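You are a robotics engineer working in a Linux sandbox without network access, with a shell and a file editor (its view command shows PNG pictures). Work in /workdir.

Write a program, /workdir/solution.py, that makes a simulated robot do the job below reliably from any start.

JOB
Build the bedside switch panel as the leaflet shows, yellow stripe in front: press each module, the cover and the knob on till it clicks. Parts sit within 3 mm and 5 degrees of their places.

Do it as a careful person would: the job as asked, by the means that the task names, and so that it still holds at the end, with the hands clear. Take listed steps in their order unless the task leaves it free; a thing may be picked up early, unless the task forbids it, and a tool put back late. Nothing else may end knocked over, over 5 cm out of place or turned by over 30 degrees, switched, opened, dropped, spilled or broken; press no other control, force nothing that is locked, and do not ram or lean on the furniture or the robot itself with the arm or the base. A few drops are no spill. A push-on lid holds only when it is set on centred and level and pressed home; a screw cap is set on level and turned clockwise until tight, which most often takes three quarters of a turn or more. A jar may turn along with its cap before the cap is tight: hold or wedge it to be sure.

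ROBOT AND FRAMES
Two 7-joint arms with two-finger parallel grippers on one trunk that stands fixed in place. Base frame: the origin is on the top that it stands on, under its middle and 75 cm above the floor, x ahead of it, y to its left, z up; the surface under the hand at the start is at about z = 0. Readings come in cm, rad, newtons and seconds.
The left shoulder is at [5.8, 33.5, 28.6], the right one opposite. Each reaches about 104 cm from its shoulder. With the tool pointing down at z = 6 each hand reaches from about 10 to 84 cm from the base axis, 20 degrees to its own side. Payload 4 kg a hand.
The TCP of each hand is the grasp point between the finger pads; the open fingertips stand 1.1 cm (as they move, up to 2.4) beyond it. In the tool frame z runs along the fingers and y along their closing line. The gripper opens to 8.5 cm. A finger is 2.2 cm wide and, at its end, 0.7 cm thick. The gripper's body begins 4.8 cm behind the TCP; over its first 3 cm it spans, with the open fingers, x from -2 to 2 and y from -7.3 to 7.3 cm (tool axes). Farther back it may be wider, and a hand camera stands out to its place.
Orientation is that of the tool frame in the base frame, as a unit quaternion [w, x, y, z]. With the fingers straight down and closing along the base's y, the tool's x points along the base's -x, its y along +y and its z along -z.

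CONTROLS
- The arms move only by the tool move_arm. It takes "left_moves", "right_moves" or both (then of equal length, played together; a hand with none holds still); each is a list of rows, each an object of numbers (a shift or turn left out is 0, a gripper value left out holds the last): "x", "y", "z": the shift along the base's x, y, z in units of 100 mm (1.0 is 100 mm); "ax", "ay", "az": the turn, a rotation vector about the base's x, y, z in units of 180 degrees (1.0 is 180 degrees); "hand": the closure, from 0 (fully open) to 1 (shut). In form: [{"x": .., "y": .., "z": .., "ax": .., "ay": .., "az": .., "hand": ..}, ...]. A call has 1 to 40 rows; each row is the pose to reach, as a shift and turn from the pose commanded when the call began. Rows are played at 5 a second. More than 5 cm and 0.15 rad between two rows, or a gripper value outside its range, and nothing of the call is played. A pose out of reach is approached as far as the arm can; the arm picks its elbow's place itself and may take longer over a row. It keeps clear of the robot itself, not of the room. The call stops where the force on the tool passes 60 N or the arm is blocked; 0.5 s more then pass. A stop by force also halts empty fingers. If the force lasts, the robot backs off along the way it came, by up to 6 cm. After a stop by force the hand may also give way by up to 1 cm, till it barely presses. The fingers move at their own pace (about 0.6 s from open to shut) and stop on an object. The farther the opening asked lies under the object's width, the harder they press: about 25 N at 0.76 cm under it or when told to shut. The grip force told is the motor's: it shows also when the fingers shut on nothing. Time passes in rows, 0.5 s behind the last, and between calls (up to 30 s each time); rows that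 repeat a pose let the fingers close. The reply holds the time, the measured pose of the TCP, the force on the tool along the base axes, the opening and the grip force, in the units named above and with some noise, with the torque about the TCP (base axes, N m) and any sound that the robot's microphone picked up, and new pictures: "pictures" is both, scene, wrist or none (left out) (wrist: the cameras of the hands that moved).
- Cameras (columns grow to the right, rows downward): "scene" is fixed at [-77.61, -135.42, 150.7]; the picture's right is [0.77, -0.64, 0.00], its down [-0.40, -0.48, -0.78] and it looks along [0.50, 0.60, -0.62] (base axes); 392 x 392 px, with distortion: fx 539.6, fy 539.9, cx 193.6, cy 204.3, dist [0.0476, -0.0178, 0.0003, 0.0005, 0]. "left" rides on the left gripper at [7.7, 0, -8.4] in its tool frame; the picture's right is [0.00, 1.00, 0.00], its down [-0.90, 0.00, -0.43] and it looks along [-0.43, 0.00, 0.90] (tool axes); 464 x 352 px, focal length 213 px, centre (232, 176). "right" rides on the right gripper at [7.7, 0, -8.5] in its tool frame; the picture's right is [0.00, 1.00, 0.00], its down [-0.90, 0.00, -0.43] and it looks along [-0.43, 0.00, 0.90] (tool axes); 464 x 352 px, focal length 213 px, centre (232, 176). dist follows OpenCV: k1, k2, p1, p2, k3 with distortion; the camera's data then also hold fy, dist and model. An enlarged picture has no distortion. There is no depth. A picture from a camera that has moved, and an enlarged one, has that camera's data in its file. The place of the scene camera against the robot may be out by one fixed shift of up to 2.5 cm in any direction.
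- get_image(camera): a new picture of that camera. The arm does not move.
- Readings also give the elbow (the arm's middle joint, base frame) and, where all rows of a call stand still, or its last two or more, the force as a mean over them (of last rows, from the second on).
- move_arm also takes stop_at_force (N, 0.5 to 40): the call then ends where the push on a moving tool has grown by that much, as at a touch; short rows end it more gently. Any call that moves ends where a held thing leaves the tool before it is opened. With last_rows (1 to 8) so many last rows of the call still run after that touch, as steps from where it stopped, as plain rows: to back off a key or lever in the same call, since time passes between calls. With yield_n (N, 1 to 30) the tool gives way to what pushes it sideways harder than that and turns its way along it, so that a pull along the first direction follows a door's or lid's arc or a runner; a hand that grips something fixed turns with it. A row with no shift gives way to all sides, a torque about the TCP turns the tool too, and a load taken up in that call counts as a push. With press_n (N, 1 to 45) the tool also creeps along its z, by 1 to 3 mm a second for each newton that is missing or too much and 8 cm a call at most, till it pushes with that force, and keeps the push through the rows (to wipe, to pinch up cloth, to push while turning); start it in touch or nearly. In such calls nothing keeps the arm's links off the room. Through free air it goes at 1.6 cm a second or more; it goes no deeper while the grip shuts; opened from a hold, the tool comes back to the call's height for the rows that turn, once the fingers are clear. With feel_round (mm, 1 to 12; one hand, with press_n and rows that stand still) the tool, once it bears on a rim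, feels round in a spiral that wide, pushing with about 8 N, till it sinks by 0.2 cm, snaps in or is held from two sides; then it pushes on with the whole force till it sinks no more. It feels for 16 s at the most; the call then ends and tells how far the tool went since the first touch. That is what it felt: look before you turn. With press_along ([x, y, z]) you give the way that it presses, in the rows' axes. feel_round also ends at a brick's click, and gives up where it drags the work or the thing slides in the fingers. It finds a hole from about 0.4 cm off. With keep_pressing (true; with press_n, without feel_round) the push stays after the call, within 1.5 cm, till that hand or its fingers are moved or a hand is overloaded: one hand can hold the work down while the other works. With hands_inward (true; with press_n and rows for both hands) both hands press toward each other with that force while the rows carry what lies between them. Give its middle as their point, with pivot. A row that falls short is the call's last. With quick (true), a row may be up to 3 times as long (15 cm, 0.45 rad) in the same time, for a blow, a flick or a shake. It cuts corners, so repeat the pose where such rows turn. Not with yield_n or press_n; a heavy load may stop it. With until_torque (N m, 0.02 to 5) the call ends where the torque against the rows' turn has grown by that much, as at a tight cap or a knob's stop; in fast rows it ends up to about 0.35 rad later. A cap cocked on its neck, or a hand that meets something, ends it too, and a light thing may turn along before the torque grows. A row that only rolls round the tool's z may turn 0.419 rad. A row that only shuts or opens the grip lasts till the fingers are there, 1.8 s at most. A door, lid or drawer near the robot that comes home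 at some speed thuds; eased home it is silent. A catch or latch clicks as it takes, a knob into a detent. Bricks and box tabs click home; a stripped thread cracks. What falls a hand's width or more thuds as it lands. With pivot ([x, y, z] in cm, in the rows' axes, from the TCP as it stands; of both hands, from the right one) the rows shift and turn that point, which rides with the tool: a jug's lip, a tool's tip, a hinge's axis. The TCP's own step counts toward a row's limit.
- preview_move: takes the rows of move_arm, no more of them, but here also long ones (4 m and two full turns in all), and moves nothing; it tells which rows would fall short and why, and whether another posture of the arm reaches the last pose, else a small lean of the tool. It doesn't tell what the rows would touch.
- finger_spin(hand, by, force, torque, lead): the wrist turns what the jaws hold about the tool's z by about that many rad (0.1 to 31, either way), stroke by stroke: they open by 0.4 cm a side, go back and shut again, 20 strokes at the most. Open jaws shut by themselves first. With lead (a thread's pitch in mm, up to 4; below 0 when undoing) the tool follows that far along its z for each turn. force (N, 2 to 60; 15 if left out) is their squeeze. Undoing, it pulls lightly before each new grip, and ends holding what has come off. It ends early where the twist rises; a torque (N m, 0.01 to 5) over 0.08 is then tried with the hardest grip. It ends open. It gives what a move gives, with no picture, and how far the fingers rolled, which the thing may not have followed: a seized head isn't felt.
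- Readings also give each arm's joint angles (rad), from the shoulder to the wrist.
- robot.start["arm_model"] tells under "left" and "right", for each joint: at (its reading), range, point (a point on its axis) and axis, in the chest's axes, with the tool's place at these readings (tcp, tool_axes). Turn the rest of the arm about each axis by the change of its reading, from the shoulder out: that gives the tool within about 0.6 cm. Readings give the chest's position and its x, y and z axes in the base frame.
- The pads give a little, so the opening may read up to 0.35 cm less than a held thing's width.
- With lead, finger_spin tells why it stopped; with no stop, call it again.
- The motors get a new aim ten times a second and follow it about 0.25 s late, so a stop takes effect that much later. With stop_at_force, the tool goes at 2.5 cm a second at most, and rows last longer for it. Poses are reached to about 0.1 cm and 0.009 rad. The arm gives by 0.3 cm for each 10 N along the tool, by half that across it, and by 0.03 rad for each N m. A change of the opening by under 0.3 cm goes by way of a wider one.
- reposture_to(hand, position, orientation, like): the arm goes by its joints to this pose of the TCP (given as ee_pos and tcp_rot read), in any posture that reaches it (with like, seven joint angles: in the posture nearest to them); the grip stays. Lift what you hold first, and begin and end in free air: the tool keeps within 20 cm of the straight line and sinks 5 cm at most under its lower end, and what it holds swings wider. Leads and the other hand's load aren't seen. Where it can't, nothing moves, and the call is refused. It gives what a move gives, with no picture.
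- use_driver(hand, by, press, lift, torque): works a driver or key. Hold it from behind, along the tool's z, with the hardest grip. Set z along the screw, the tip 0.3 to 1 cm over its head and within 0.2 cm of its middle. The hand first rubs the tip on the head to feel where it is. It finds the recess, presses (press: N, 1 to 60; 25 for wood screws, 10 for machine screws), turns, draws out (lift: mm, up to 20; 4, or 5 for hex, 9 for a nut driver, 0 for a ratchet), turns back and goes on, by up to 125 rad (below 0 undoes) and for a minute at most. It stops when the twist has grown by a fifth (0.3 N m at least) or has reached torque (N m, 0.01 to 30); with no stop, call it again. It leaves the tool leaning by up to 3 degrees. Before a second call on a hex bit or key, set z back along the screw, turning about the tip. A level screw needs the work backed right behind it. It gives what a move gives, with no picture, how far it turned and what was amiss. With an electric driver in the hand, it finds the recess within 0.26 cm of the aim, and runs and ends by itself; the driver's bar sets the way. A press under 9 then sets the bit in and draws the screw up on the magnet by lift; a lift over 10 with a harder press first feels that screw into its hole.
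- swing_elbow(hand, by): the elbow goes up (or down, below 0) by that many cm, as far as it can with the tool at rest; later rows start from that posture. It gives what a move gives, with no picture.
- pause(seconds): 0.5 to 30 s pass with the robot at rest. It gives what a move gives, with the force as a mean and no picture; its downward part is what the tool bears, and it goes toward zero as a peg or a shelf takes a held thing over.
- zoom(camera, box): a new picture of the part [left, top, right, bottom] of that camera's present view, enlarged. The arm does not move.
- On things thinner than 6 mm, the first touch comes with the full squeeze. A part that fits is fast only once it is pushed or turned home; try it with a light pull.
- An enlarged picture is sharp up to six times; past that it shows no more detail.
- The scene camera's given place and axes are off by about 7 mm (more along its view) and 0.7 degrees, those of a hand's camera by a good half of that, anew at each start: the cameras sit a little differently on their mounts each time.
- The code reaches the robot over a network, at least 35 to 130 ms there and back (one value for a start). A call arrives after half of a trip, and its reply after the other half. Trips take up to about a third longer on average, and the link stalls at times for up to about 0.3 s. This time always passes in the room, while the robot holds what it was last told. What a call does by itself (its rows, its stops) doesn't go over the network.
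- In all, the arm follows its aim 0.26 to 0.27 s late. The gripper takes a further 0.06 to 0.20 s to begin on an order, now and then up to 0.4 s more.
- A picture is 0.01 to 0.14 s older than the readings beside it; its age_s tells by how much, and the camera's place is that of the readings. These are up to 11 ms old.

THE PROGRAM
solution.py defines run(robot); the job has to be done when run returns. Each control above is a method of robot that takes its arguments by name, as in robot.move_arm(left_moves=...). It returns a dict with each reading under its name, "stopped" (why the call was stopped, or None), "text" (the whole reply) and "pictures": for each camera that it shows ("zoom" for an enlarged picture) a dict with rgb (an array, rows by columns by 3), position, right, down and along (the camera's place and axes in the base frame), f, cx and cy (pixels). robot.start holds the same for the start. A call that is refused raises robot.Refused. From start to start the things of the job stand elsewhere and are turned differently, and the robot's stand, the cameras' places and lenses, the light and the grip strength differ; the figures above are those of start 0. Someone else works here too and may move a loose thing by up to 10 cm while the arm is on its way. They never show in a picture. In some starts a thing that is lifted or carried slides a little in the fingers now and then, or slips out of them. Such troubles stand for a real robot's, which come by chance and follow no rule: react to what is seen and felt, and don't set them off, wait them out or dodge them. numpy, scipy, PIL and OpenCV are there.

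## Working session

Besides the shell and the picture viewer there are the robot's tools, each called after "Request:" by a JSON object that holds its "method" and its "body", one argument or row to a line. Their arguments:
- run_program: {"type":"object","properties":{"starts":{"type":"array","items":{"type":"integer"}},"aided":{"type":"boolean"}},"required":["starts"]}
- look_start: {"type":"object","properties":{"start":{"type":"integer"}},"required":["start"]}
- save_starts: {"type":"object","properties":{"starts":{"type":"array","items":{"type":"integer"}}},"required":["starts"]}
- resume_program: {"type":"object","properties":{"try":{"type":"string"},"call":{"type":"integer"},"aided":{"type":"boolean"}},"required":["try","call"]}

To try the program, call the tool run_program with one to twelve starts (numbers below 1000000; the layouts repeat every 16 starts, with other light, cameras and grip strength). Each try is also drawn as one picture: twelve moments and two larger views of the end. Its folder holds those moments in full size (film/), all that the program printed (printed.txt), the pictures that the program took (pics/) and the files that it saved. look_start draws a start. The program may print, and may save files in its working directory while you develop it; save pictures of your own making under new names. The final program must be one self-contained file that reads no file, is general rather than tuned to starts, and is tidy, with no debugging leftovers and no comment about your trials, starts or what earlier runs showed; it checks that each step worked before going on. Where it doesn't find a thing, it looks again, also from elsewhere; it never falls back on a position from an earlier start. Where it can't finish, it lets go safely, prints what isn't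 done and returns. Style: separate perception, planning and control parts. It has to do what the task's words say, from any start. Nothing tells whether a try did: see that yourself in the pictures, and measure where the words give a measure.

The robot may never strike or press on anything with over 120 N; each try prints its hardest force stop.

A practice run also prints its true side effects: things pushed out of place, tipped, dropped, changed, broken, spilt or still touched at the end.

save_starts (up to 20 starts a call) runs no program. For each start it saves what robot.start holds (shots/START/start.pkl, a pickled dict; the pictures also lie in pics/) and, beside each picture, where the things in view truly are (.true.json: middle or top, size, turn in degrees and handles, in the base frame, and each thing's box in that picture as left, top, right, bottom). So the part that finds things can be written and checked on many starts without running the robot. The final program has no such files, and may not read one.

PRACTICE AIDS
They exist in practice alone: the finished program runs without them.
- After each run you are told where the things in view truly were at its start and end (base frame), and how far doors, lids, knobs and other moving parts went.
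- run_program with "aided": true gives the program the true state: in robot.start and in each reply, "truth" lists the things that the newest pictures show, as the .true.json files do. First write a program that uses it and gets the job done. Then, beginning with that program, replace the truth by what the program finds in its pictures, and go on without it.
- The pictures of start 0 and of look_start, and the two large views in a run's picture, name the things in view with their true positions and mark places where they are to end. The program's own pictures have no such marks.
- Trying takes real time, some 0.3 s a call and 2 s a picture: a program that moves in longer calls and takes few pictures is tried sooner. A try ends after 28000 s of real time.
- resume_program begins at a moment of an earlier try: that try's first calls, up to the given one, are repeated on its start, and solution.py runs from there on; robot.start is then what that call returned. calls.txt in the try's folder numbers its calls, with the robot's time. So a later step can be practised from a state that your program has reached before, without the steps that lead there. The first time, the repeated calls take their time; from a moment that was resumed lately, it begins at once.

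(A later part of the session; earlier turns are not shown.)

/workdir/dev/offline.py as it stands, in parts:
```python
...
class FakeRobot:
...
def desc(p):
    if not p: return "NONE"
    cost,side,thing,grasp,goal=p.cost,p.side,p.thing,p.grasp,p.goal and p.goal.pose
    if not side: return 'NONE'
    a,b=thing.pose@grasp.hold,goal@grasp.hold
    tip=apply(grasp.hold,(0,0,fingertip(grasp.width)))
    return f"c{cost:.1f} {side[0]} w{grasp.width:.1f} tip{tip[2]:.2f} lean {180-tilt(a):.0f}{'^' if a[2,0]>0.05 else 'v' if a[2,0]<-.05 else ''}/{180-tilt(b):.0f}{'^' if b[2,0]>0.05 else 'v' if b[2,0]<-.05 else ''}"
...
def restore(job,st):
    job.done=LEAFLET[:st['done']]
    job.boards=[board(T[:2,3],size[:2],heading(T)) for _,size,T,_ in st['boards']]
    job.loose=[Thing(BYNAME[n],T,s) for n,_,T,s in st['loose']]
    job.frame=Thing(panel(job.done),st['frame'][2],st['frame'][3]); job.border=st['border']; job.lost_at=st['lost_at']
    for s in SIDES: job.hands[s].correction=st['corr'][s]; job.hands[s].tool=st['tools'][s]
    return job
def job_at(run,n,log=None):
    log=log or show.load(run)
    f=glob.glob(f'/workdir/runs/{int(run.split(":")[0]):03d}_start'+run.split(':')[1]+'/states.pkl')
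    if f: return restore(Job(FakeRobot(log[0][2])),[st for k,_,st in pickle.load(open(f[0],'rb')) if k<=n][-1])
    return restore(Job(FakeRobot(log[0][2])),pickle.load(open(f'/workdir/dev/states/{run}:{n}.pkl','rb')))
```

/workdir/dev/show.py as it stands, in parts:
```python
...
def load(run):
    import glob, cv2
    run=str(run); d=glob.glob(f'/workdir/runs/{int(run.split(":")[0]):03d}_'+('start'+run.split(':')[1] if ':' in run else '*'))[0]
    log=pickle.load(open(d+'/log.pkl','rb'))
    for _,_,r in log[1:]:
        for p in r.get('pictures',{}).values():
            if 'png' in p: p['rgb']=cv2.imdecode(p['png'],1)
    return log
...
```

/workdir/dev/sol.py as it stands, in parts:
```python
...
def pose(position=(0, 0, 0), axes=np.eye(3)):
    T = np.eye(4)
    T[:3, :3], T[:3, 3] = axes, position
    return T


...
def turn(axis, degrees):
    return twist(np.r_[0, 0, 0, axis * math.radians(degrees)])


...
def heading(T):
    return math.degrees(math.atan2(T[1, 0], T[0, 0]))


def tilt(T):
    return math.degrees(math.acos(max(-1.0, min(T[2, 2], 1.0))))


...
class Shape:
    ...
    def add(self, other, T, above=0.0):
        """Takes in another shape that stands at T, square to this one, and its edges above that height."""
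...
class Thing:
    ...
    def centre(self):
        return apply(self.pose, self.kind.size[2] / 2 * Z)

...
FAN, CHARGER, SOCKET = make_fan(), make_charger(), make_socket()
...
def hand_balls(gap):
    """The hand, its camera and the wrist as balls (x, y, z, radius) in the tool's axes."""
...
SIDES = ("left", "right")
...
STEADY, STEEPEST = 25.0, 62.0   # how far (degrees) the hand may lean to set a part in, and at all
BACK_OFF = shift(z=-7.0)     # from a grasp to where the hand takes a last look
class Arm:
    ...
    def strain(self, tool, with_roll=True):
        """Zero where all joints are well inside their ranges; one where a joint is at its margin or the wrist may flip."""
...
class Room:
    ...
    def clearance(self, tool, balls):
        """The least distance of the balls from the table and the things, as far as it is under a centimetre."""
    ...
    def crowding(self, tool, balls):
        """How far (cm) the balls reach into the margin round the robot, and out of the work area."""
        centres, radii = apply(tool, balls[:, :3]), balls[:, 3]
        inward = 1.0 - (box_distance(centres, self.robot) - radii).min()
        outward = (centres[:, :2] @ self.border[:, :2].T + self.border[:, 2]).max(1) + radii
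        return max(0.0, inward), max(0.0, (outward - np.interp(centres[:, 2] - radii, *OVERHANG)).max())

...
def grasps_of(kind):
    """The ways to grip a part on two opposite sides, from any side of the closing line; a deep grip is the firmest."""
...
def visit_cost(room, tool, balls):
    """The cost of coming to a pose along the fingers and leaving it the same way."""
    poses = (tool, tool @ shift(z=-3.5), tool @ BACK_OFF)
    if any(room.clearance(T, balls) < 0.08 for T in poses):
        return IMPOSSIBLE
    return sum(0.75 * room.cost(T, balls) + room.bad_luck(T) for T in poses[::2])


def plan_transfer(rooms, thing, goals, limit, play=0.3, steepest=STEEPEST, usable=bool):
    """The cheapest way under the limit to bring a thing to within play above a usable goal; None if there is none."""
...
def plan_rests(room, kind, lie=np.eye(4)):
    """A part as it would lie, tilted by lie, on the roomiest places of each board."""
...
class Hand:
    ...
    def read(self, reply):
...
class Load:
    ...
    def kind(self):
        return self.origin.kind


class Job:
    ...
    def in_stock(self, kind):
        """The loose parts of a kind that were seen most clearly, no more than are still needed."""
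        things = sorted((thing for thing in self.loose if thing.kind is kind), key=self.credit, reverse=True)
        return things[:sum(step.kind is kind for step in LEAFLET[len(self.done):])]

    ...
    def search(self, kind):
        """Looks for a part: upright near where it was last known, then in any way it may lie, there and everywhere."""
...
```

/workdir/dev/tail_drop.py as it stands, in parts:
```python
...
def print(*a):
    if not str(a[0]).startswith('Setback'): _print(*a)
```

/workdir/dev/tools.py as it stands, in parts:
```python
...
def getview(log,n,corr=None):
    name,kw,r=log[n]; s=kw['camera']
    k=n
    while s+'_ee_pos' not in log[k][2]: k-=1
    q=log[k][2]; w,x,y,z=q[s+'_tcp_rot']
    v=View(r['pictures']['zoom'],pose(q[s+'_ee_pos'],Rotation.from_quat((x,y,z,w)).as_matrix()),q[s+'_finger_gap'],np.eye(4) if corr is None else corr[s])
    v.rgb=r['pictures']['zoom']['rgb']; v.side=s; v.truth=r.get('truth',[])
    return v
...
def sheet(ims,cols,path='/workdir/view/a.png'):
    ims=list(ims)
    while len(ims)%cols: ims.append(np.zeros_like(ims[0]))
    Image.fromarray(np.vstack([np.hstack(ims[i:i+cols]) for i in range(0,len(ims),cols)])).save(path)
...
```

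Request:
{"method": "run_program", "body": {
  "starts": [5003,5004,5005,5006,5007,5009,5017,5011,5012,5016]
}}

```text
start 5003: the program ran to its end; ended at 470 s after 216 calls; force stops 0; side effects: none; picture: runs/022_start5003/film.png
truly, at the start (base frame, cm): switch frame middle [18.9, 8.9, 1.8], turned 176.0 degrees; fan module middle [22.0, 32.0, 3.0], turned -90.0 degrees; light module middle [31.0, 29.0, 2.6], turned -90.0 degrees; light module middle [22.0, 42.0, 2.6], turned -90.0 degrees; privacy module middle [29.2, 41.8, 2.6], turned -69.0 degrees; charger module middle [31.0, 35.5, 2.5], turned -90.0 degrees; three pin module middle [22.0, -12.0, 2.5], turned -90.0 degrees; fan knob middle [22.0, -22.0, 1.6], turned -90.0 degrees; cover plate middle [31.0, -17.0, 2.1], turned -90.0 degrees; kettle lid middle [48.4, 38.6, 19.2], turned to -0.0 degrees (shut 0.0, open 80.0); kettle switch middle [47.8, 28.4, 19.7], turned to 0.0 degrees (shut 0.0, open 14.0); kettle middle [48.2, 35.8, 10.8], turned -93.0 degrees; kettle base middle [48.4, 38.5, 1.2], turned -93.0 degrees; kettle plug middle [67.9, 50.9, 7.0], turned -90.0 degrees; glass middle [40.5, 54.4, 5.0], turned -70.0 degrees; kettle cord middle [59.2, 25.6, 0.4]
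truly, at the end (base frame, cm): switch frame middle [20.0, 9.9, 1.8], turned -90.0 degrees; fan module middle [19.9, 16.7, 3.5], turned -90.0 degrees; light module middle [20.0, 13.3, 3.1], turned -89.0 degrees; light module middle [19.9, 11.1, 3.1], turned -90.0 degrees; privacy module middle [20.0, 8.8, 3.1], turned -90.0 degrees; charger module middle [20.0, 6.6, 3.0], turned -90.0 degrees; three pin module middle [20.0, 3.2, 3.0], turned -90.0 degrees; fan knob middle [19.9, 16.7, 5.4], turned -74.0 degrees; cover plate middle [20.0, 9.9, 4.0], turned -90.0 degrees; kettle lid middle [48.4, 38.6, 19.2], turned to -0.0 degrees (shut 0.0, open 80.0); kettle switch middle [47.8, 28.4, 19.7], turned to 0.0 degrees (shut 0.0, open 14.0); lid middle [53.5, -52.0, 21.0], turned -80.0 degrees; lid middle [53.0, -63.0, 21.0], turned -110.0 degrees; kettle middle [48.2, 35.8, 10.8], turned -93.0 degrees; still water bottle middle [53.5, -52.0, 10.7], turned -80.0 degrees; spray trigger middle [52.6, 65.9, 16.7], turned to -0.0 degrees (shut 0.0, open 20.0)
truly, parts that move: kettle lid turns from 0 (shut) to 80 (open) degrees: -0 at the start, -0 to -0 on the way, -0 at the end; kettle switch turns from 0 (shut) to 14 (open) degrees: 0 at the start, 0 to 0 on the way, 0 at the end; middle desk drawer slides from 0 (shut) to 350 (open) mm: 0 at the start, 0 to 0 on the way, 0 at the end; left desk drawer slides from 0 (shut) to 350 (open) mm: 0 at the start, 0 to 0 on the way, 0 at the end; spray trigger turns from 0 (shut) to 20 (open) degrees: -0 at the start, -0 to -0 on the way, -0 at the end
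Setback: the three pin module is no longer where it was.
The panel is built.
calls 217 pictures 65 cpu 48

start 5004: the program ran to its end; ended at 504 s after 237 calls; force stops 0; side effects: none; picture: runs/022_start5004/film.png
truly, at the start (base frame, cm): switch frame middle [19.8, -1.0, 1.8], turned 4.0 degrees; fan module middle [21.7, 20.1, 3.0], turned 106.0 degrees; light module middle [29.6, 20.6, 2.6], turned 32.0 degrees; light module middle [22.0, 32.0, 2.6], turned -90.0 degrees; privacy module middle [31.0, 32.0, 2.6], turned -90.0 degrees; charger module middle [31.0, 25.5, 2.5], turned -90.0 degrees; three pin module middle [22.6, -20.8, 2.5], turned -89.0 degrees; fan knob middle [22.8, -30.8, 1.6], turned -89.0 degrees; cover plate middle [31.7, -25.6, 2.1], turned -89.0 degrees; kettle switch middle [47.8, 18.4, 19.7], turned to 0.0 degrees (shut 0.0, open 14.0); kettle lid middle [48.4, 28.6, 19.2], turned to -0.0 degrees (shut 0.0, open 80.0); switch panel leaflet middle [51.2, -27.5, 13.3], turned -90.0 degrees; kettle middle [48.2, 25.8, 10.8], turned -93.0 degrees; kettle base middle [48.4, 28.5, 1.2], turned -93.0 degrees; kettle cord middle [59.2, 15.6, 0.4]; cover board middle [27.2, -25.7, 0.8], turned -89.0 degrees
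truly, at the end (base frame, cm): switch frame middle [21.0, 1.0, 1.8], turned -90.0 degrees; fan module middle [20.9, 7.8, 3.5], turned -90.0 degrees; light module middle [21.0, 4.4, 3.1], turned -90.0 degrees; light module middle [20.9, 2.1, 3.1], turned -90.0 degrees; privacy module middle [21.0, -0.1, 3.2], turned -90.0 degrees; charger module middle [20.9, -2.4, 3.0], turned -90.0 degrees; three pin module middle [21.0, -5.7, 3.0], turned -90.0 degrees; fan knob middle [20.9, 7.8, 5.4], turned -89.0 degrees; cover plate middle [21.0, 1.0, 4.0], turned -90.0 degrees; kettle lid middle [48.4, 28.6, 19.2], turned to -0.0 degrees (shut 0.0, open 80.0); kettle switch middle [47.8, 18.4, 19.7], turned to 0.0 degrees (shut 0.0, open 14.0); spray trigger middle [50.5, 56.8, 16.7], turned to -0.0 degrees (shut 0.0, open 20.0); lid middle [53.5, -62.0, 21.0], turned -80.0 degrees; kettle middle [48.2, 25.8, 10.8], turned -93.0 degrees; switch panel leaflet middle [51.2, -27.5, 13.3], turned -90.0 degrees; glass middle [40.5, 44.4, 5.0], turned -70.0 degrees
truly, parts that move: kettle switch turns from 0 (shut) to 14 (open) degrees: 0 at the start, 0 to 0 on the way, 0 at the end; kettle lid turns from 0 (shut) to 80 (open) degrees: -0 at the start, -0 to -0 on the way, -0 at the end; spray trigger turns from 0 (shut) to 20 (open) degrees: -0 at the start, -0 to -0 on the way, -0 at the end; middle desk drawer slides from 0 (shut) to 350 (open) mm: 0 at the start, 0 to 0 on the way, 0 at the end; left desk drawer slides from 0 (shut) to 350 (open) mm: 0 at the start, 0 to 0 on the way, 0 at the end
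Setback: the light module does not go in.
Setback: the fingers met something at the privacy module.
Setback: the knob does not go in.
The panel is built.
calls 238 pictures 69 cpu 49

start 5005: the program ran to its end; ended at 454 s after 219 calls; force stops 0; side effects: none; picture: runs/022_start5005/film.png
truly, at the start (base frame, cm): switch frame middle [20.1, -1.5, 1.8], turned -88.0 degrees; fan module middle [17.0, 22.0, 3.0], turned -90.0 degrees; light module middle [26.0, 19.0, 2.6], turned -90.0 degrees; light module middle [17.0, 32.0, 2.6], turned -90.0 degrees; privacy module middle [26.0, 32.0, 2.6], turned -90.0 degrees; charger module middle [26.0, 25.5, 2.5], turned -90.0 degrees; fan knob middle [17.0, -32.0, 1.6], turned -90.0 degrees; cover plate middle [26.0, -27.0, 2.1], turned -90.0 degrees; kettle switch middle [42.8, 18.4, 19.7], turned to 0.0 degrees (shut 0.0, open 14.0); kettle lid middle [43.4, 28.6, 19.2], turned to -0.0 degrees (shut 0.0, open 80.0); switch panel leaflet middle [45.4, -27.7, 13.3], turned -90.0 degrees; kettle middle [43.2, 25.8, 10.8], turned -93.0 degrees; kettle base middle [43.4, 28.5, 1.2], turned -93.0 degrees; kettle cord middle [54.2, 15.6, 0.4]; cover board middle [21.5, -27.0, 0.8], turned -90.0 degrees; module board middle [21.5, 25.5, 0.4], turned -90.0 degrees
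truly, at the end (base frame, cm): switch frame middle [20.1, -1.5, 1.8], turned -88.0 degrees; fan module middle [19.9, 5.3, 3.5], turned -88.0 degrees; light module middle [20.0, 1.9, 3.1], turned -88.0 degrees; light module middle [20.0, -0.3, 3.1], turned -88.0 degrees; privacy module middle [20.1, -2.6, 3.1], turned -88.0 degrees; charger module middle [20.2, -4.8, 3.0], turned -88.0 degrees; three pin module middle [20.3, -8.2, 3.0], turned -88.0 degrees; fan knob middle [19.9, 5.3, 5.4], turned -89.0 degrees; cover plate middle [20.1, -1.5, 4.0], turned -88.0 degrees; kettle lid middle [43.4, 28.6, 19.2], turned to -0.0 degrees (shut 0.0, open 80.0); kettle switch middle [42.8, 18.4, 19.7], turned to 0.0 degrees (shut 0.0, open 14.0); lid middle [48.5, -62.0, 21.0], turned -80.0 degrees; hair dryer middle [41.0, 72.4, 41.8], turned -89.0 degrees; spray trigger middle [42.8, 58.2, 16.7], turned to -0.0 degrees (shut 0.0, open 20.0); switch panel leaflet middle [45.4, -27.7, 13.3], turned -90.0 degrees; coiled cord middle [37.4, 74.1, 26.4]
truly, parts that move: kettle switch turns from 0 (shut) to 14 (open) degrees: 0 at the start, 0 to 0 on the way, 0 at the end; kettle lid turns from 0 (shut) to 80 (open) degrees: -0 at the start, -0 to -0 on the way, -0 at the end; spray trigger turns from 0 (shut) to 20 (open) degrees: -0 at the start, -0 to -0 on the way, -0 at the end; spare socket switch turns from 0 (shut) to 14 (open) degrees: 0 at the start, 0 to 0 on the way, 0 at the end; middle desk drawer slides from 0 (shut) to 350 (open) mm: 0 at the start, 0 to 0 on the way, 0 at the end; left desk drawer slides from 0 (shut) to 350 (open) mm: 0 at the start, 0 to 0 on the way, 0 at the end
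Setback: the fingers met something at the privacy module.
Setback: the privacy module does not go in.
The panel is built.
calls 220 pictures 66 cpu 44

start 5006: the program ran to its end; ended at 629 s after 272 calls; force stops 0; side effects: none; picture: runs/022_start5006/film.png
truly, at the start (base frame, cm): switch frame middle [21.0, 10.0, 1.8], turned -90.0 degrees; fan module middle [17.0, 32.0, 3.0], turned -90.0 degrees; light module middle [26.0, 29.0, 2.6], turned -90.0 degrees; light module middle [17.0, 42.0, 2.6], turned -90.0 degrees; privacy module middle [26.0, 42.0, 2.6], turned -90.0 degrees; charger module middle [26.0, 35.5, 2.5], turned -90.0 degrees; three pin module middle [17.0, -12.0, 2.5], turned -90.0 degrees; cover plate middle [26.0, -17.0, 2.1], turned -90.0 degrees; kettle lid middle [43.4, 38.6, 19.2], turned to -0.0 degrees (shut 0.0, open 80.0); kettle switch middle [42.8, 28.4, 19.7], turned to 0.0 degrees (shut 0.0, open 14.0); kettle middle [43.2, 35.8, 10.8], turned -93.0 degrees; spray trigger middle [41.1, 69.6, 16.7], turned to -0.0 degrees (shut 0.0, open 20.0); glass middle [35.5, 54.4, 5.0], turned -70.0 degrees; switch panel leaflet middle [46.5, -17.3, 13.3], turned -90.0 degrees; kettle base middle [43.3, 38.5, 1.2], turned -93.0 degrees; kettle plug middle [62.9, 51.0, 7.0], turned -90.0 degrees
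truly, at the end (base frame, cm): switch frame middle [21.0, 10.0, 1.8], turned -90.0 degrees; fan module middle [21.0, 16.8, 3.5], turned -90.0 degrees; light module middle [21.0, 13.4, 3.1], turned -89.0 degrees; light module middle [21.0, 11.1, 3.1], turned -89.0 degrees; privacy module middle [21.0, 8.9, 3.1], turned -90.0 degrees; charger module middle [21.1, 6.6, 3.0], turned -90.0 degrees; three pin module middle [21.0, 3.3, 3.0], turned -90.0 degrees; fan knob middle [21.0, 16.8, 5.4], turned -90.0 degrees; cover plate middle [21.0, 10.0, 4.0], turned -90.0 degrees; kettle lid middle [43.4, 38.6, 19.2], turned to -0.0 degrees (shut 0.0, open 80.0); lid middle [48.5, -52.0, 21.0], turned -80.0 degrees; kettle switch middle [42.8, 28.4, 19.7], turned to 0.0 degrees (shut 0.0, open 14.0); lid middle [48.0, -63.0, 21.0], turned -110.0 degrees; kettle middle [43.2, 35.8, 10.8], turned -93.0 degrees; still water bottle middle [48.5, -52.0, 10.7], turned -80.0 degrees; spray trigger middle [41.1, 69.6, 16.7], turned to -0.0 degrees (shut 0.0, open 20.0)
truly, parts that move: kettle lid turns from 0 (shut) to 80 (open) degrees: -0 at the start, -0 to -0 on the way, -0 at the end; kettle switch turns from 0 (shut) to 14 (open) degrees: 0 at the start, 0 to 0 on the way, 0 at the end; spray trigger turns from 0 (shut) to 20 (open) degrees: -0 at the start, -0 to -0 on the way, -0 at the end; middle desk drawer slides from 0 (shut) to 350 (open) mm: 0 at the start, 0 to 0 on the way, 0 at the end; left desk drawer slides from 0 (shut) to 350 (open) mm: 0 at the start, 0 to 0 on the way, 0 at the end
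Setback: the cover slipped out of the fingers.
Setback: the cover is no longer where it was.
Setback: the cover is no longer where it was.
The panel is built.
calls 273 pictures 79 cpu 79

start 5007: the program ran to its end; ended at 582 s after 259 calls; force stops 0; side effects: none; picture: runs/022_start5007/film.png
truly, at the start (base frame, cm): switch frame middle [14.4, -5.9, 1.8], turned 92.0 degrees; fan module middle [23.7, 17.4, 3.0], turned -150.0 degrees; light module middle [31.0, 14.0, 2.6], turned -90.0 degrees; light module middle [22.0, 27.0, 2.6], turned -90.0 degrees; privacy module middle [31.0, 27.0, 2.6], turned -90.0 degrees; charger module middle [30.1, 21.5, 2.5], turned 26.0 degrees; three pin module middle [22.0, -27.0, 2.5], turned -90.0 degrees; fan knob middle [22.0, -37.0, 1.6], turned -90.0 degrees; cover plate middle [31.0, -32.0, 2.1], turned -90.0 degrees; kettle switch middle [47.8, 13.4, 19.7], turned to 0.0 degrees (shut 0.0, open 14.0); kettle lid middle [48.4, 23.6, 19.2], turned to -0.0 degrees (shut 0.0, open 80.0); switch panel leaflet middle [51.2, -32.5, 13.3], turned -90.0 degrees; kettle middle [48.2, 20.8, 10.8], turned -93.0 degrees; kettle cord middle [59.2, 10.6, 0.4]; kettle base middle [48.3, 23.5, 1.2], turned -93.0 degrees; module board middle [26.5, 20.5, 0.4], turned -90.0 degrees
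truly, at the end (base frame, cm): switch frame middle [21.6, -5.0, 1.8], turned -90.0 degrees; fan module middle [21.6, 1.8, 3.5], turned -90.0 degrees; light module middle [21.6, -1.6, 3.1], turned -90.0 degrees; light module middle [21.6, -3.9, 3.2], turned -90.0 degrees; privacy module middle [21.6, -6.1, 3.1], turned -90.0 degrees; charger module middle [21.6, -8.4, 3.0], turned 90.0 degrees; three pin module middle [21.6, -11.7, 3.0], turned -90.0 degrees; fan knob middle [21.6, 1.8, 5.4], turned -119.0 degrees; cover plate middle [21.6, -5.0, 4.0], turned -90.0 degrees; kettle lid middle [48.4, 23.6, 19.2], turned to -0.0 degrees (shut 0.0, open 80.0); kettle switch middle [47.8, 13.4, 19.7], turned to 0.0 degrees (shut 0.0, open 14.0); lid middle [53.5, -67.0, 21.0], turned -80.0 degrees; switch panel leaflet middle [51.2, -32.5, 13.3], turned -90.0 degrees; glass middle [40.5, 39.4, 5.0], turned -70.0 degrees; spray bottle middle [49.0, 50.0, 10.3], turned -162.0 degrees; kettle middle [48.2, 20.8, 10.8], turned -93.0 degrees
truly, parts that move: kettle switch turns from 0 (shut) to 14 (open) degrees: 0 at the start, 0 to 0 on the way, 0 at the end; kettle lid turns from 0 (shut) to 80 (open) degrees: -0 at the start, -0 to -0 on the way, -0 at the end; middle desk drawer slides from 0 (shut) to 350 (open) mm: 0 at the start, 0 to 0 on the way, 0 at the end
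Setback: the light module does not go in.
Setback: the knob does not go in.
The panel is built.
calls 260 pictures 72 cpu 68

start 5009: the program ran to its end; ended at 3968 s after 1107 calls; force stops 0; side effects: none; picture: runs/022_start5009/film.png
truly, at the start (base frame, cm): switch frame middle [19.2, 8.8, 1.8], turned -85.0 degrees; fan module middle [18.1, 32.9, 3.0], turned -166.0 degrees; light module middle [26.0, 29.0, 2.6], turned -90.0 degrees; light module middle [17.0, 42.0, 2.6], turned -90.0 degrees; privacy module middle [26.0, 42.0, 2.6], turned -90.0 degrees; charger module middle [26.0, 35.5, 2.5], turned -90.0 degrees; three pin module middle [17.0, -12.0, 2.5], turned -90.0 degrees; fan knob middle [17.0, -22.0, 1.6], turned -90.0 degrees; cover plate middle [26.0, -17.0, 2.1], turned -90.0 degrees; kettle lid middle [43.4, 38.6, 19.2], turned to -0.0 degrees (shut 0.0, open 80.0); kettle switch middle [42.8, 28.4, 19.7], turned to 0.0 degrees (shut 0.0, open 14.0); spray trigger middle [41.9, 70.3, 16.7], turned to -0.0 degrees (shut 0.0, open 20.0); kettle middle [43.2, 35.8, 10.8], turned -93.0 degrees; switch panel leaflet middle [44.3, -17.4, 13.3], turned -92.0 degrees; glass middle [35.5, 54.4, 5.0], turned -70.0 degrees; kettle plug middle [62.9, 50.9, 7.0], turned -90.0 degrees
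truly, at the end (base frame, cm): switch frame middle [19.2, 8.8, 1.8], turned -85.0 degrees; fan module middle [18.6, 15.5, 3.5], turned -84.0 degrees; light module middle [18.9, 12.2, 3.1], turned -85.0 degrees; light module middle [19.1, 9.9, 3.1], turned -84.0 degrees; privacy module middle [19.3, 7.7, 3.1], turned -85.0 degrees; charger module middle [27.6, 34.1, 2.5], turned 30.0 degrees; three pin module middle [17.0, -12.0, 2.5], turned -90.0 degrees; fan knob middle [17.0, -22.0, 1.6], turned -90.0 degrees; cover plate middle [26.0, -17.0, 2.1], turned -90.0 degrees; kettle lid middle [43.4, 38.6, 19.2], turned to -0.0 degrees (shut 0.0, open 80.0); lid middle [48.5, -52.0, 21.0], turned -80.0 degrees; kettle switch middle [42.8, 28.4, 19.7], turned to 0.0 degrees (shut 0.0, open 14.0); lid middle [48.0, -63.0, 21.0], turned -110.0 degrees; kettle middle [43.2, 35.8, 10.8], turned -93.0 degrees; still water bottle middle [48.5, -52.0, 10.7], turned -80.0 degrees; spray trigger middle [41.9, 70.3, 16.7], turned to -0.0 degrees (shut 0.0, open 20.0)
truly, parts that move: kettle lid turns from 0 (shut) to 80 (open) degrees: -0 at the start, -0 to -0 on the way, -0 at the end; kettle switch turns from 0 (shut) to 14 (open) degrees: 0 at the start, 0 to 0 on the way, 0 at the end; spray trigger turns from 0 (shut) to 20 (open) degrees: -0 at the start, -0 to -0 on the way, -0 at the end; middle desk drawer slides from 0 (shut) to 350 (open) mm: 0 at the start, 0 to 0 on the way, 0 at the end; left desk drawer slides from 0 (shut) to 350 (open) mm: 0 at the start, 0 to 0 on the way, 0 at the end
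Setback: the privacy module does not go in.
Setback: the charger module slipped out of the fingers.
Setback: no way was found to grip the charger module.
Setback: no way was found to grip the charger module.
Setback: no way was found to grip the charger module.
Setback: no way was found to grip the charger module.
Setback: the right arm has no clear way.
Setback: the right arm has no clear way.
Setback: the right arm has no clear way.
Setback: the right arm has no clear way.
Setback: the right arm has no clear way.
Setback: the right arm has no clear way.
Setback: the right arm has no clear way.
Setback: no way was found to grip the charger module.
Setback: the right arm has no clear way.
Not done: charger module, three pin module, cover, knob.
calls 1108 pictures 455 cpu 1987

start 5017: the program ran to its end; ended at 464 s after 221 calls; force stops 0; side effects: none; picture: runs/022_start5017/film.png
truly, at the start (base frame, cm): switch frame middle [27.0, 4.0, 1.8], turned 10.0 degrees; fan module middle [23.3, 25.9, 3.0], turned -176.0 degrees; light module middle [31.0, 24.0, 2.6], turned -90.0 degrees; light module middle [22.0, 37.0, 2.6], turned -90.0 degrees; privacy module middle [31.0, 37.0, 2.6], turned -90.0 degrees; charger module middle [31.0, 30.5, 2.5], turned -90.0 degrees; three pin module middle [22.0, -17.0, 2.5], turned -90.0 degrees; fan knob middle [22.0, -27.0, 1.6], turned -90.0 degrees; cover plate middle [31.0, -22.0, 2.1], turned -90.0 degrees; kettle switch middle [47.8, 23.4, 19.7], turned to 0.0 degrees (shut 0.0, open 14.0); kettle lid middle [48.4, 33.6, 19.2], turned to -0.0 degrees (shut 0.0, open 80.0); kettle middle [48.2, 30.8, 10.8], turned -93.0 degrees; kettle base middle [48.4, 33.5, 1.2], turned -93.0 degrees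; kettle cord middle [59.2, 20.6, 0.4]; switch panel leaflet middle [51.2, -22.5, 13.3], turned -90.0 degrees; glass middle [40.5, 49.4, 5.0], turned -70.0 degrees
truly, at the end (base frame, cm): switch frame middle [27.0, 5.0, 1.8], turned -90.0 degrees; fan module middle [27.0, 11.8, 3.5], turned -90.0 degrees; light module middle [27.0, 8.4, 3.1], turned -90.0 degrees; light module middle [27.0, 6.2, 3.1], turned -90.0 degrees; privacy module middle [27.0, 3.9, 3.1], turned -90.0 degrees; charger module middle [27.0, 1.7, 3.0], turned -90.0 degrees; three pin module middle [26.9, -1.7, 3.0], turned -90.0 degrees; fan knob middle [27.0, 11.8, 5.4], turned -91.0 degrees; cover plate middle [27.0, 5.0, 4.0], turned -90.0 degrees; kettle lid middle [48.4, 33.6, 19.2], turned to -0.0 degrees (shut 0.0, open 80.0); kettle switch middle [47.8, 23.4, 19.7], turned to 0.0 degrees (shut 0.0, open 14.0); lid middle [53.5, -57.0, 21.0], turned -80.0 degrees; kettle middle [48.2, 30.8, 10.8], turned -93.0 degrees; lid middle [53.0, -68.0, 21.0], turned -110.0 degrees; switch panel leaflet middle [51.2, -22.5, 13.3], turned -90.0 degrees; still water bottle middle [53.5, -57.0, 10.7], turned -80.0 degrees
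truly, parts that move: kettle switch turns from 0 (shut) to 14 (open) degrees: 0 at the start, 0 to 0 on the way, 0 at the end; kettle lid turns from 0 (shut) to 80 (open) degrees: -0 at the start, -0 to -0 on the way, -0 at the end; middle desk drawer slides from 0 (shut) to 350 (open) mm: 0 at the start, 0 to 0 on the way, 0 at the end; left desk drawer slides from 0 (shut) to 350 (open) mm: 0 at the start, 0 to 0 on the way, 0 at the end
Setback: the light module is no longer where it was.
The panel is built.
calls 222 pictures 66 cpu 44

start 5011: the program ran to its end; ended at 508 s after 243 calls; force stops 0; side effects: none; picture: runs/022_start5011/film.png
truly, at the start (base frame, cm): switch frame middle [23.7, 5.6, 1.8], turned -164.0 degrees; fan module middle [22.0, 32.0, 3.0], turned -90.0 degrees; light module middle [31.0, 29.0, 2.6], turned -90.0 degrees; light module middle [22.0, 42.0, 2.6], turned -90.0 degrees; privacy module middle [29.5, 41.2, 2.6], turned -63.0 degrees; charger module middle [31.0, 35.5, 2.5], turned -90.0 degrees; three pin module middle [22.0, -12.0, 2.5], turned -90.0 degrees; fan knob middle [22.0, -22.0, 1.6], turned -90.0 degrees; cover plate middle [31.0, -17.0, 2.1], turned -90.0 degrees; kettle lid middle [48.4, 38.6, 19.2], turned to -0.0 degrees (shut 0.0, open 80.0); kettle switch middle [47.8, 28.4, 19.7], turned to 0.0 degrees (shut 0.0, open 14.0); kettle middle [48.2, 35.8, 10.8], turned -93.0 degrees; spray trigger middle [43.7, 69.3, 16.7], turned to -0.0 degrees (shut 0.0, open 20.0); glass middle [40.5, 54.4, 5.0], turned -70.0 degrees; kettle base middle [48.4, 38.5, 1.2], turned -93.0 degrees; switch panel leaflet middle [51.2, -17.5, 13.3], turned -90.0 degrees
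truly, at the end (base frame, cm): switch frame middle [23.7, 10.1, 1.8], turned -90.0 degrees; fan module middle [23.6, 16.9, 3.5], turned -90.0 degrees; light module middle [23.7, 13.5, 3.1], turned -89.0 degrees; light module middle [23.7, 11.2, 3.1], turned -90.0 degrees; privacy module middle [23.7, 9.0, 3.1], turned -90.0 degrees; charger module middle [23.7, 6.7, 3.0], turned -90.0 degrees; three pin module middle [23.7, 3.4, 3.0], turned -89.0 degrees; fan knob middle [23.6, 16.9, 5.4], turned -90.0 degrees; cover plate middle [23.7, 10.1, 4.0], turned -90.0 degrees; kettle lid middle [48.4, 38.6, 19.2], turned to -0.0 degrees (shut 0.0, open 80.0); kettle switch middle [47.8, 28.4, 19.7], turned to 0.0 degrees (shut 0.0, open 14.0); lid middle [53.5, -52.0, 21.0], turned -80.0 degrees; lid middle [53.0, -63.0, 21.0], turned -110.0 degrees; kettle middle [48.2, 35.8, 10.8], turned -93.0 degrees; still water bottle middle [53.5, -52.0, 10.7], turned -80.0 degrees; spray trigger middle [43.7, 69.3, 16.7], turned to -0.0 degrees (shut 0.0, open 20.0)
truly, parts that move: kettle lid turns from 0 (shut) to 80 (open) degrees: -0 at the start, -0 to -0 on the way, -0 at the end; kettle switch turns from 0 (shut) to 14 (open) degrees: 0 at the start, 0 to 0 on the way, 0 at the end; spray trigger turns from 0 (shut) to 20 (open) degrees: -0 at the start, -0 to -0 on the way, -0 at the end; middle desk drawer slides from 0 (shut) to 350 (open) mm: 0 at the start, 0 to 0 on the way, 0 at the end
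Setback: the frame did not stay where it was.
Setback: the privacy module does not go in.
Setback: the charger module does not go in.
The panel is built.
calls 244 pictures 73 cpu 49

start 5012: the program ran to its end; ended at 456 s after 216 calls; force stops 0; side effects: none; picture: runs/022_start5012/film.png
truly, at the start (base frame, cm): switch frame middle [20.7, -5.8, 1.8], turned -91.0 degrees; fan module middle [17.0, 17.0, 3.0], turned -90.0 degrees; light module middle [25.1, 15.7, 2.6], turned 12.0 degrees; light module middle [17.0, 27.0, 2.6], turned -90.0 degrees; privacy module middle [26.0, 27.0, 2.6], turned -90.0 degrees; charger module middle [24.5, 22.0, 2.5], turned 137.0 degrees; three pin module middle [17.5, -26.8, 2.5], turned -88.0 degrees; fan knob middle [17.9, -36.8, 1.6], turned -88.0 degrees; cover plate middle [26.7, -31.5, 2.1], turned -88.0 degrees; kettle switch middle [42.8, 13.4, 19.7], turned to 0.0 degrees (shut 0.0, open 14.0); kettle lid middle [43.4, 23.6, 19.2], turned to -0.0 degrees (shut 0.0, open 80.0); switch panel leaflet middle [44.1, -32.0, 13.3], turned -89.0 degrees; kettle middle [43.2, 20.8, 10.8], turned -93.0 degrees; kettle cord middle [54.2, 10.6, 0.4]; kettle base middle [43.4, 23.5, 1.2], turned -93.0 degrees; spare socket switch middle [59.1, -50.3, 6.4], turned to 0.0 degrees (shut 0.0, open 14.0)
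truly, at the end (base frame, cm): switch frame middle [20.7, -5.8, 1.8], turned -91.0 degrees; fan module middle [20.8, 0.9, 3.5], turned -91.0 degrees; light module middle [20.8, -2.4, 3.1], turned -91.0 degrees; light module middle [20.7, -4.7, 3.1], turned -91.0 degrees; privacy module middle [20.7, -6.9, 3.1], turned -91.0 degrees; charger module middle [20.7, -9.2, 3.0], turned 89.0 degrees; three pin module middle [20.6, -12.6, 3.0], turned -91.0 degrees; fan knob middle [20.8, 0.9, 5.4], turned -89.0 degrees; cover plate middle [20.7, -5.8, 4.0], turned -91.0 degrees; hair dryer middle [41.0, 67.4, 41.8], turned -89.0 degrees; kettle lid middle [43.4, 23.6, 19.2], turned to -0.0 degrees (shut 0.0, open 80.0); spray trigger middle [46.9, 54.8, 16.7], turned to -0.0 degrees (shut 0.0, open 20.0); coiled cord middle [37.3, 69.1, 26.4]; lid middle [48.5, -67.0, 21.0], turned -80.0 degrees; kettle switch middle [42.8, 13.4, 19.7], turned to 0.0 degrees (shut 0.0, open 14.0); switch panel leaflet middle [44.1, -32.0, 13.3], turned -89.0 degrees
truly, parts that move: kettle switch turns from 0 (shut) to 14 (open) degrees: 0 at the start, 0 to 0 on the way, 0 at the end; kettle lid turns from 0 (shut) to 80 (open) degrees: -0 at the start, -0 to -0 on the way, -0 at the end; spare socket switch turns from 0 (shut) to 14 (open) degrees: 0 at the start, 0 to 0 on the way, 0 at the end; spray trigger turns from 0 (shut) to 20 (open) degrees: -0 at the start, -0 to -0 on the way, -0 at the end; middle desk drawer slides from 0 (shut) to 350 (open) mm: 0 at the start, 0 to 0 on the way, 0 at the end; left desk drawer slides from 0 (shut) to 350 (open) mm: 0 at the start, 0 to 0 on the way, 0 at the end
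Setback: the knob does not go in.
The panel is built.
calls 217 pictures 62 cpu 40

start 5016: the program ran to its end; ended at 469 s after 231 calls; force stops 0; side effects: none; picture: runs/022_start5016/film.png
truly, at the start (base frame, cm): switch frame middle [21.6, -1.9, 1.8], turned -172.0 degrees; fan module middle [23.3, 28.7, 3.0], turned -163.0 degrees; light module middle [31.0, 24.0, 2.6], turned -90.0 degrees; light module middle [21.6, 35.6, 2.6], turned 23.0 degrees; privacy module middle [29.3, 37.8, 2.6], turned -157.0 degrees; charger module middle [29.8, 29.2, 2.5], turned 34.0 degrees; three pin module middle [22.0, -17.0, 2.5], turned -90.0 degrees; fan knob middle [22.0, -27.0, 1.6], turned -90.0 degrees; cover plate middle [31.0, -22.0, 2.1], turned -90.0 degrees; kettle switch middle [47.8, 23.4, 19.7], turned to 0.0 degrees (shut 0.0, open 14.0); kettle lid middle [48.4, 33.6, 19.2], turned to -0.0 degrees (shut 0.0, open 80.0); kettle middle [48.2, 30.8, 10.8], turned -93.0 degrees; switch panel leaflet middle [51.2, -22.5, 13.3], turned -90.0 degrees; kettle base middle [48.3, 33.5, 1.2], turned -93.0 degrees; kettle cord middle [59.2, 20.6, 0.4]; glass middle [40.5, 49.4, 5.0], turned -70.0 degrees
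truly, at the end (base frame, cm): switch frame middle [21.4, 5.5, 1.8], turned -90.0 degrees; fan module middle [21.5, 12.3, 3.5], turned -90.0 degrees; light module middle [21.5, 8.9, 3.1], turned -91.0 degrees; light module middle [21.4, 6.7, 3.1], turned -91.0 degrees; privacy module middle [21.4, 4.4, 3.1], turned -90.0 degrees; charger module middle [21.4, 2.2, 3.0], turned 90.0 degrees; three pin module middle [21.4, -1.2, 3.0], turned -91.0 degrees; fan knob middle [21.5, 12.3, 5.4], turned -91.0 degrees; cover plate middle [21.4, 5.5, 4.0], turned -90.0 degrees; kettle lid middle [48.4, 33.6, 19.2], turned to -0.0 degrees (shut 0.0, open 80.0); kettle switch middle [47.8, 23.4, 19.7], turned to 0.0 degrees (shut 0.0, open 14.0); lid middle [53.5, -57.0, 21.0], turned -80.0 degrees; spray trigger middle [46.0, 62.6, 16.7], turned to -0.0 degrees (shut 0.0, open 20.0); hair dryer middle [46.0, 77.4, 41.8], turned -89.0 degrees; lid middle [53.0, -68.0, 21.0], turned -110.0 degrees; kettle middle [48.2, 30.8, 10.8], turned -93.0 degrees
truly, parts that move: kettle switch turns from 0 (shut) to 14 (open) degrees: 0 at the start, 0 to 0 on the way, 0 at the end; kettle lid turns from 0 (shut) to 80 (open) degrees: -0 at the start, -0 to -0 on the way, -0 at the end; spray trigger turns from 0 (shut) to 20 (open) degrees: -0 at the start, -0 to -0 on the way, -0 at the end; middle desk drawer slides from 0 (shut) to 350 (open) mm: 0 at the start, 0 to 0 on the way, 0 at the end; left desk drawer slides from 0 (shut) to 350 (open) mm: 0 at the start, 0 to 0 on the way, 0 at the end
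Setback: the light module does not go in.
The panel is built.
calls 232 pictures 65 cpu 40
```

```bash
cd /workdir/dev; export OMP_NUM_THREADS=1; awk '/pick .*charg/{f=1} f' ../runs/022_start5009/notes.txt | cut -c1-140 | sed 's/  */ /g' | grep -v "\] frame" | head -44; cat > v.py <<'EOF'
from offline import *
import re
run='22:5009'; log=show.load(run)
n=int(re.search(r'\[(\d+)\]\s+inspect',open('/workdir/runs/022_start5009/notes.txt').read())[1])
zs=[k for k in range(n-30,n+1) if log[k][0]=='zoom'][-4:]; print(zs)
sheet([cv2.resize(np.clip(getview(log,k).rgb*1.4,0,255).astype(np.uint8),None,fx=.8,fy=.8,interpolation=cv2.INTER_AREA) for k in zs],4)
EOF
python3 v.py
```

```text
[163] pick right charg@[26.11, 35.38, 0.8],-90,0,s0.97 g(w=4.48,c=0.5,lean=12)
[165] re charg@[26.08, 35.37, 0.87],-90,0,s0.97
[168] re charg@[26.07, 35.39, 0.83],-91,0,s0.97
[170] [23.26, 21.97, 9.72] F=[0.3, -0.6, -0.4] gap=0.02 : the held thing left the tool; the commanded 
[170] SETBACK the charger module slipped out of the fingers
[170] search charg
[191] inspect charg@[27.74, 33.96, 3.92],-150,179,s0.77 -> charg@[27.73, 33.99, 4.1],-150,179,s0.89
[191] search -> charg@[27.73, 33.99, 4.1],-150,179,s0.89
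[191] SETBACK no way was found to grip the charger module
[191] search charg
[208] inspect charg@[27.74, 33.93, 4.02],30,176,s0.75 -> charg@[27.74, 34.02, 4.19],30,179,s0.94
[208] search -> charg@[27.74, 34.02, 4.19],30,179,s0.94
[208] SETBACK no way was found to grip the charger module
[208] search charg
[225] inspect charg@[27.74, 33.93, 4.08],30,179,s0.84 -> charg@[27.75, 33.99, 4.12],30,180,s0.95
[225] search -> charg@[27.75, 33.99, 4.12],30,180,s0.95
[225] SETBACK no way was found to grip the charger module
[225] search charg
[248] inspect charg@[27.75, 33.94, 4.12],30,179,s0.91 -> charg@[27.72, 33.99, 4.17],30,179,s0.95
[248] search -> charg@[27.72, 33.99, 4.17],30,179,s0.95
[248] SETBACK no way was found to grip the charger module
[248] search charg
[315] inspect charg@[38.01, -8.16, 3.92],174,150,s0.54 -> no
[327] inspect charg@[21.1, 2.36, 3.77],176,140,s0.69 -> no
[333] inspect charg@[20.21, 4.97, 3.19],-84,179,s0.64 -> no
[353] inspect charg@[25.62, -24.24, 3.72],90,163,s0.52 -> no
[373] SETBACK the right arm has no clear way
[373] search charg
[446] inspect charg@[20.93, 2.65, 3.35],176,140,s0.60 -> no
[480] SETBACK the right arm has no clear way
[480] search charg
[581] SETBACK the right arm has no clear way
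[581] search charg
[682] SETBACK the right arm has no clear way
[682] search charg
[783] SETBACK the right arm has no clear way
[783] search charg
[856] inspect charg@[19.04, 7.38, 4.49],-84,176,s0.66 -> no
[890] SETBACK the right arm has no clear way
[890] search charg
[991] SETBACK the right arm has no clear way
[991] search charg
[1079] inspect charg@[25.07, -7.49, 3.37],89,164,s0.52 -> no
[1096] search -> charg@[36.19, -44.58, 0.0],-36,0,s0.63
[184, 186, 188, 191]
```

View /workdir/view/a.png

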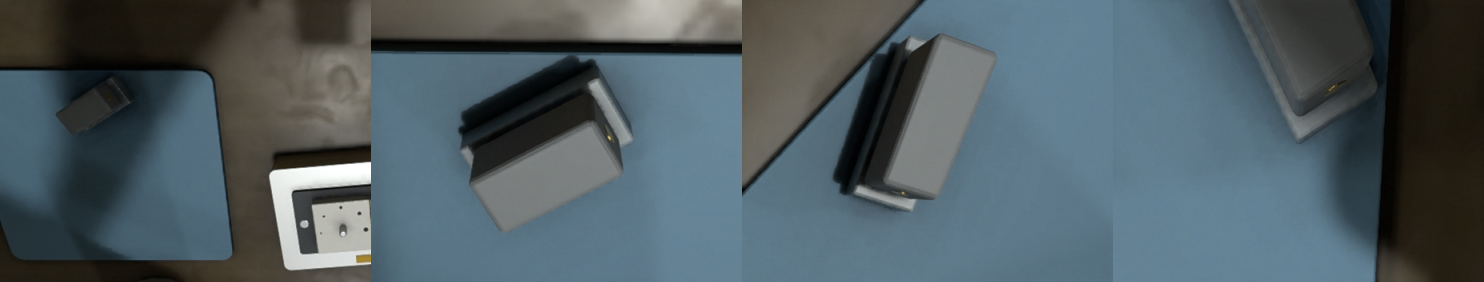

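```bash
cd /workdir/dev; export OMP_NUM_THREADS=1; cat > v.py <<'EOF'
from offline import *
run='22:5009'; log=show.load(run); job=job_at(run,191,log); pickle.dump(job,open('/tmp/j5009.pkl','wb'))
print([(t.kind.name[:5],t.centre.round(1)) for t in job.loose],[(b.centre.round(1),np.round(b.kind.size,1),round(heading(b.pose))) for b in job.boards]); print(job.border.round(2))
thing=job.in_stock(CHARGER)[0]; rooms=[job.room(s,thing) for s in SIDES]
rows=[]
for g in grasps_of(CHARGER):
    tool=thing.pose@g.hold; lean=180-tilt(tool)
    if lean>STEEPEST or lean<10: continue
    for room in rooms:
        balls=hand_balls(g.opening); c=visit_cost(room,tool,balls)
        rows.append((round(c+g.cost,1),room.arm.side[0],round(g.width,1),round(lean),(-tool[:2,2]).round(1).tolist(),'cam',round(tool[2,0],1),'clr',round(room.clearance(tool,balls),2),'str',round(room.arm.strain(tool),1),round(room.arm.strain(tool@BACK_OFF),1),np.round(room.crowding(tool@BACK_OFF,balls),1)))
seen=set()
for r in sorted(rows,key=lambda r:r[0]):
    k=(r[1],r[2],r[3],tuple(r[4]),r[6])
    if k not in seen and r[3]>25 and len(seen)<16: seen.add(k); print(*r)
sideways=[rest for axis in (X,Y) for d in (-85,85) for rest in plan_rests(rooms[0],CHARGER,turn(axis,d))]
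print({tuple(r.centre[:2].round()) for r in sideways})
for lim in (12,20,40):
    p=plan_transfer(rooms,thing,sideways,lim); print(lim,desc(p),p and p.goal.centre)
p=plan_transfer(rooms,thing,plan_rests(rooms[0],CHARGER,thing.pose),20); print('free',desc(p),p and p.goal.centre)
EOF
python3 v.py | sed 's/np.float64//g'
```

```text
[('cover', array([ 26.1, -17.1,   2.1])), ('knob', array([ 17.1, -22.1,   1.6])), ('three', array([ 17.1, -12.1,   2.4]))] [(array([ 21.7, -17.5,   0.4]), array([23.7, 18. ,  0.8]), 90), (array([21.7, 35.3,  0.4]), array([21.3, 18. ,  0.8]), 90)]
[[  0.     1.   -46.  ]
 [ -1.    -0.    -0.  ]
 [  0.    -1.   -29.33]
 [  1.    -0.   -30.67]]Traceback (most recent call last):
  File "/workdir/dev/v.py", line 4, in <module>
    thing=job.in_stock(CHARGER)[0]; rooms=[job.room(s,thing) for s in SIDES]
          ~~~~~~~~~~~~~~~~~~~~~^^^
IndexError: list index out of range
```

```bash
cd /workdir/dev; export OMP_NUM_THREADS=1; python3 - <<'EOF'
s=open('v.py').read()
s=s.replace("job=job_at(run,191,log);","job=restore(Job(FakeRobot(log[0][2])),[st for k,nm,st in pickle.load(open('/workdir/runs/022_start5009/states.pkl','rb')) if k==191 and nm=='next_transfer'][0]);").replace("pickle.dump(job,open('/tmp/j5009.pkl','wb'))","")
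s=s.replace("print([(t.kind.name[:5]","#")
open('v.py','w').write(s)
EOF
python3 v.py | sed 's/np.float64//g'
```

```text
11.2 r 2.2 29 [0.2, -0.4] cam 0.5 clr 0.12 str 0.0 0.0 [0.  2.5]
11.2 r 1.9 29 [0.2, -0.4] cam 0.5 clr 1.0 str 0.0 0.0 [0.  2.2]
18.0 l 2.2 29 [0.2, -0.4] cam -0.5 clr 0.12 str 0.0 0.0 [0.  4.4]
18.0 r 2.2 29 [0.2, -0.4] cam -0.5 clr 0.12 str 0.0 0.0 [0.  4.4]
18.0 l 1.9 29 [0.2, -0.4] cam -0.5 clr 1.0 str 0.0 0.0 [0.  4.1]
18.0 r 1.9 29 [0.2, -0.4] cam -0.5 clr 1.0 str 0.0 0.0 [0.  4.1]
20.0 l 4.5 58 [0.7, 0.4] cam 0.8 clr -0.29 str 1.8 1.7 [ 0. 25.]
20.0 r 4.5 58 [0.7, 0.4] cam 0.8 clr -0.29 str 2.8 3.0 [ 0. 25.]
20.0 l 4.5 58 [-0.7, -0.4] cam -0.8 clr -2.9 str 4.8 4.0 [2.2 0.9]
20.0 r 4.5 58 [-0.7, -0.4] cam -0.8 clr -2.9 str 0.0 0.0 [2.2 0.9]
20.0 l 4.5 45 [0.6, 0.4] cam 0.7 clr -0.39 str 1.8 1.6 [ 0.  17.1]
20.0 r 4.5 45 [0.6, 0.4] cam 0.7 clr -0.39 str 2.7 2.7 [ 0.  17.1]
20.0 l 4.5 45 [-0.6, -0.3] cam -0.7 clr -0.39 str 7.8 6.7 [2.3 0. ]
20.0 r 4.5 45 [-0.6, -0.3] cam -0.7 clr -0.39 str 0.0 0.0 [2.4 0. ]
20.0 l 4.5 30 [0.4, 0.3] cam 0.5 clr -0.33 str 1.7 1.5 [0.  8.4]
20.0 r 4.5 30 [0.4, 0.3] cam 0.5 clr -0.33 str 2.7 2.7 [0.  8.4]
{((26.0), (28.0)), ((27.0), (33.0)), ((20.0), (-26.0)), ((20.0), (-18.0))}
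12 NONE None
20 NONE None
40 c31.1 l w4.5 tip3.20 lean 58^/37v [26.67 32.67  1.89]
free c14.8 r w1.9 tip1.64 lean 29^/29^ [25.67 27.67  2.48]
```

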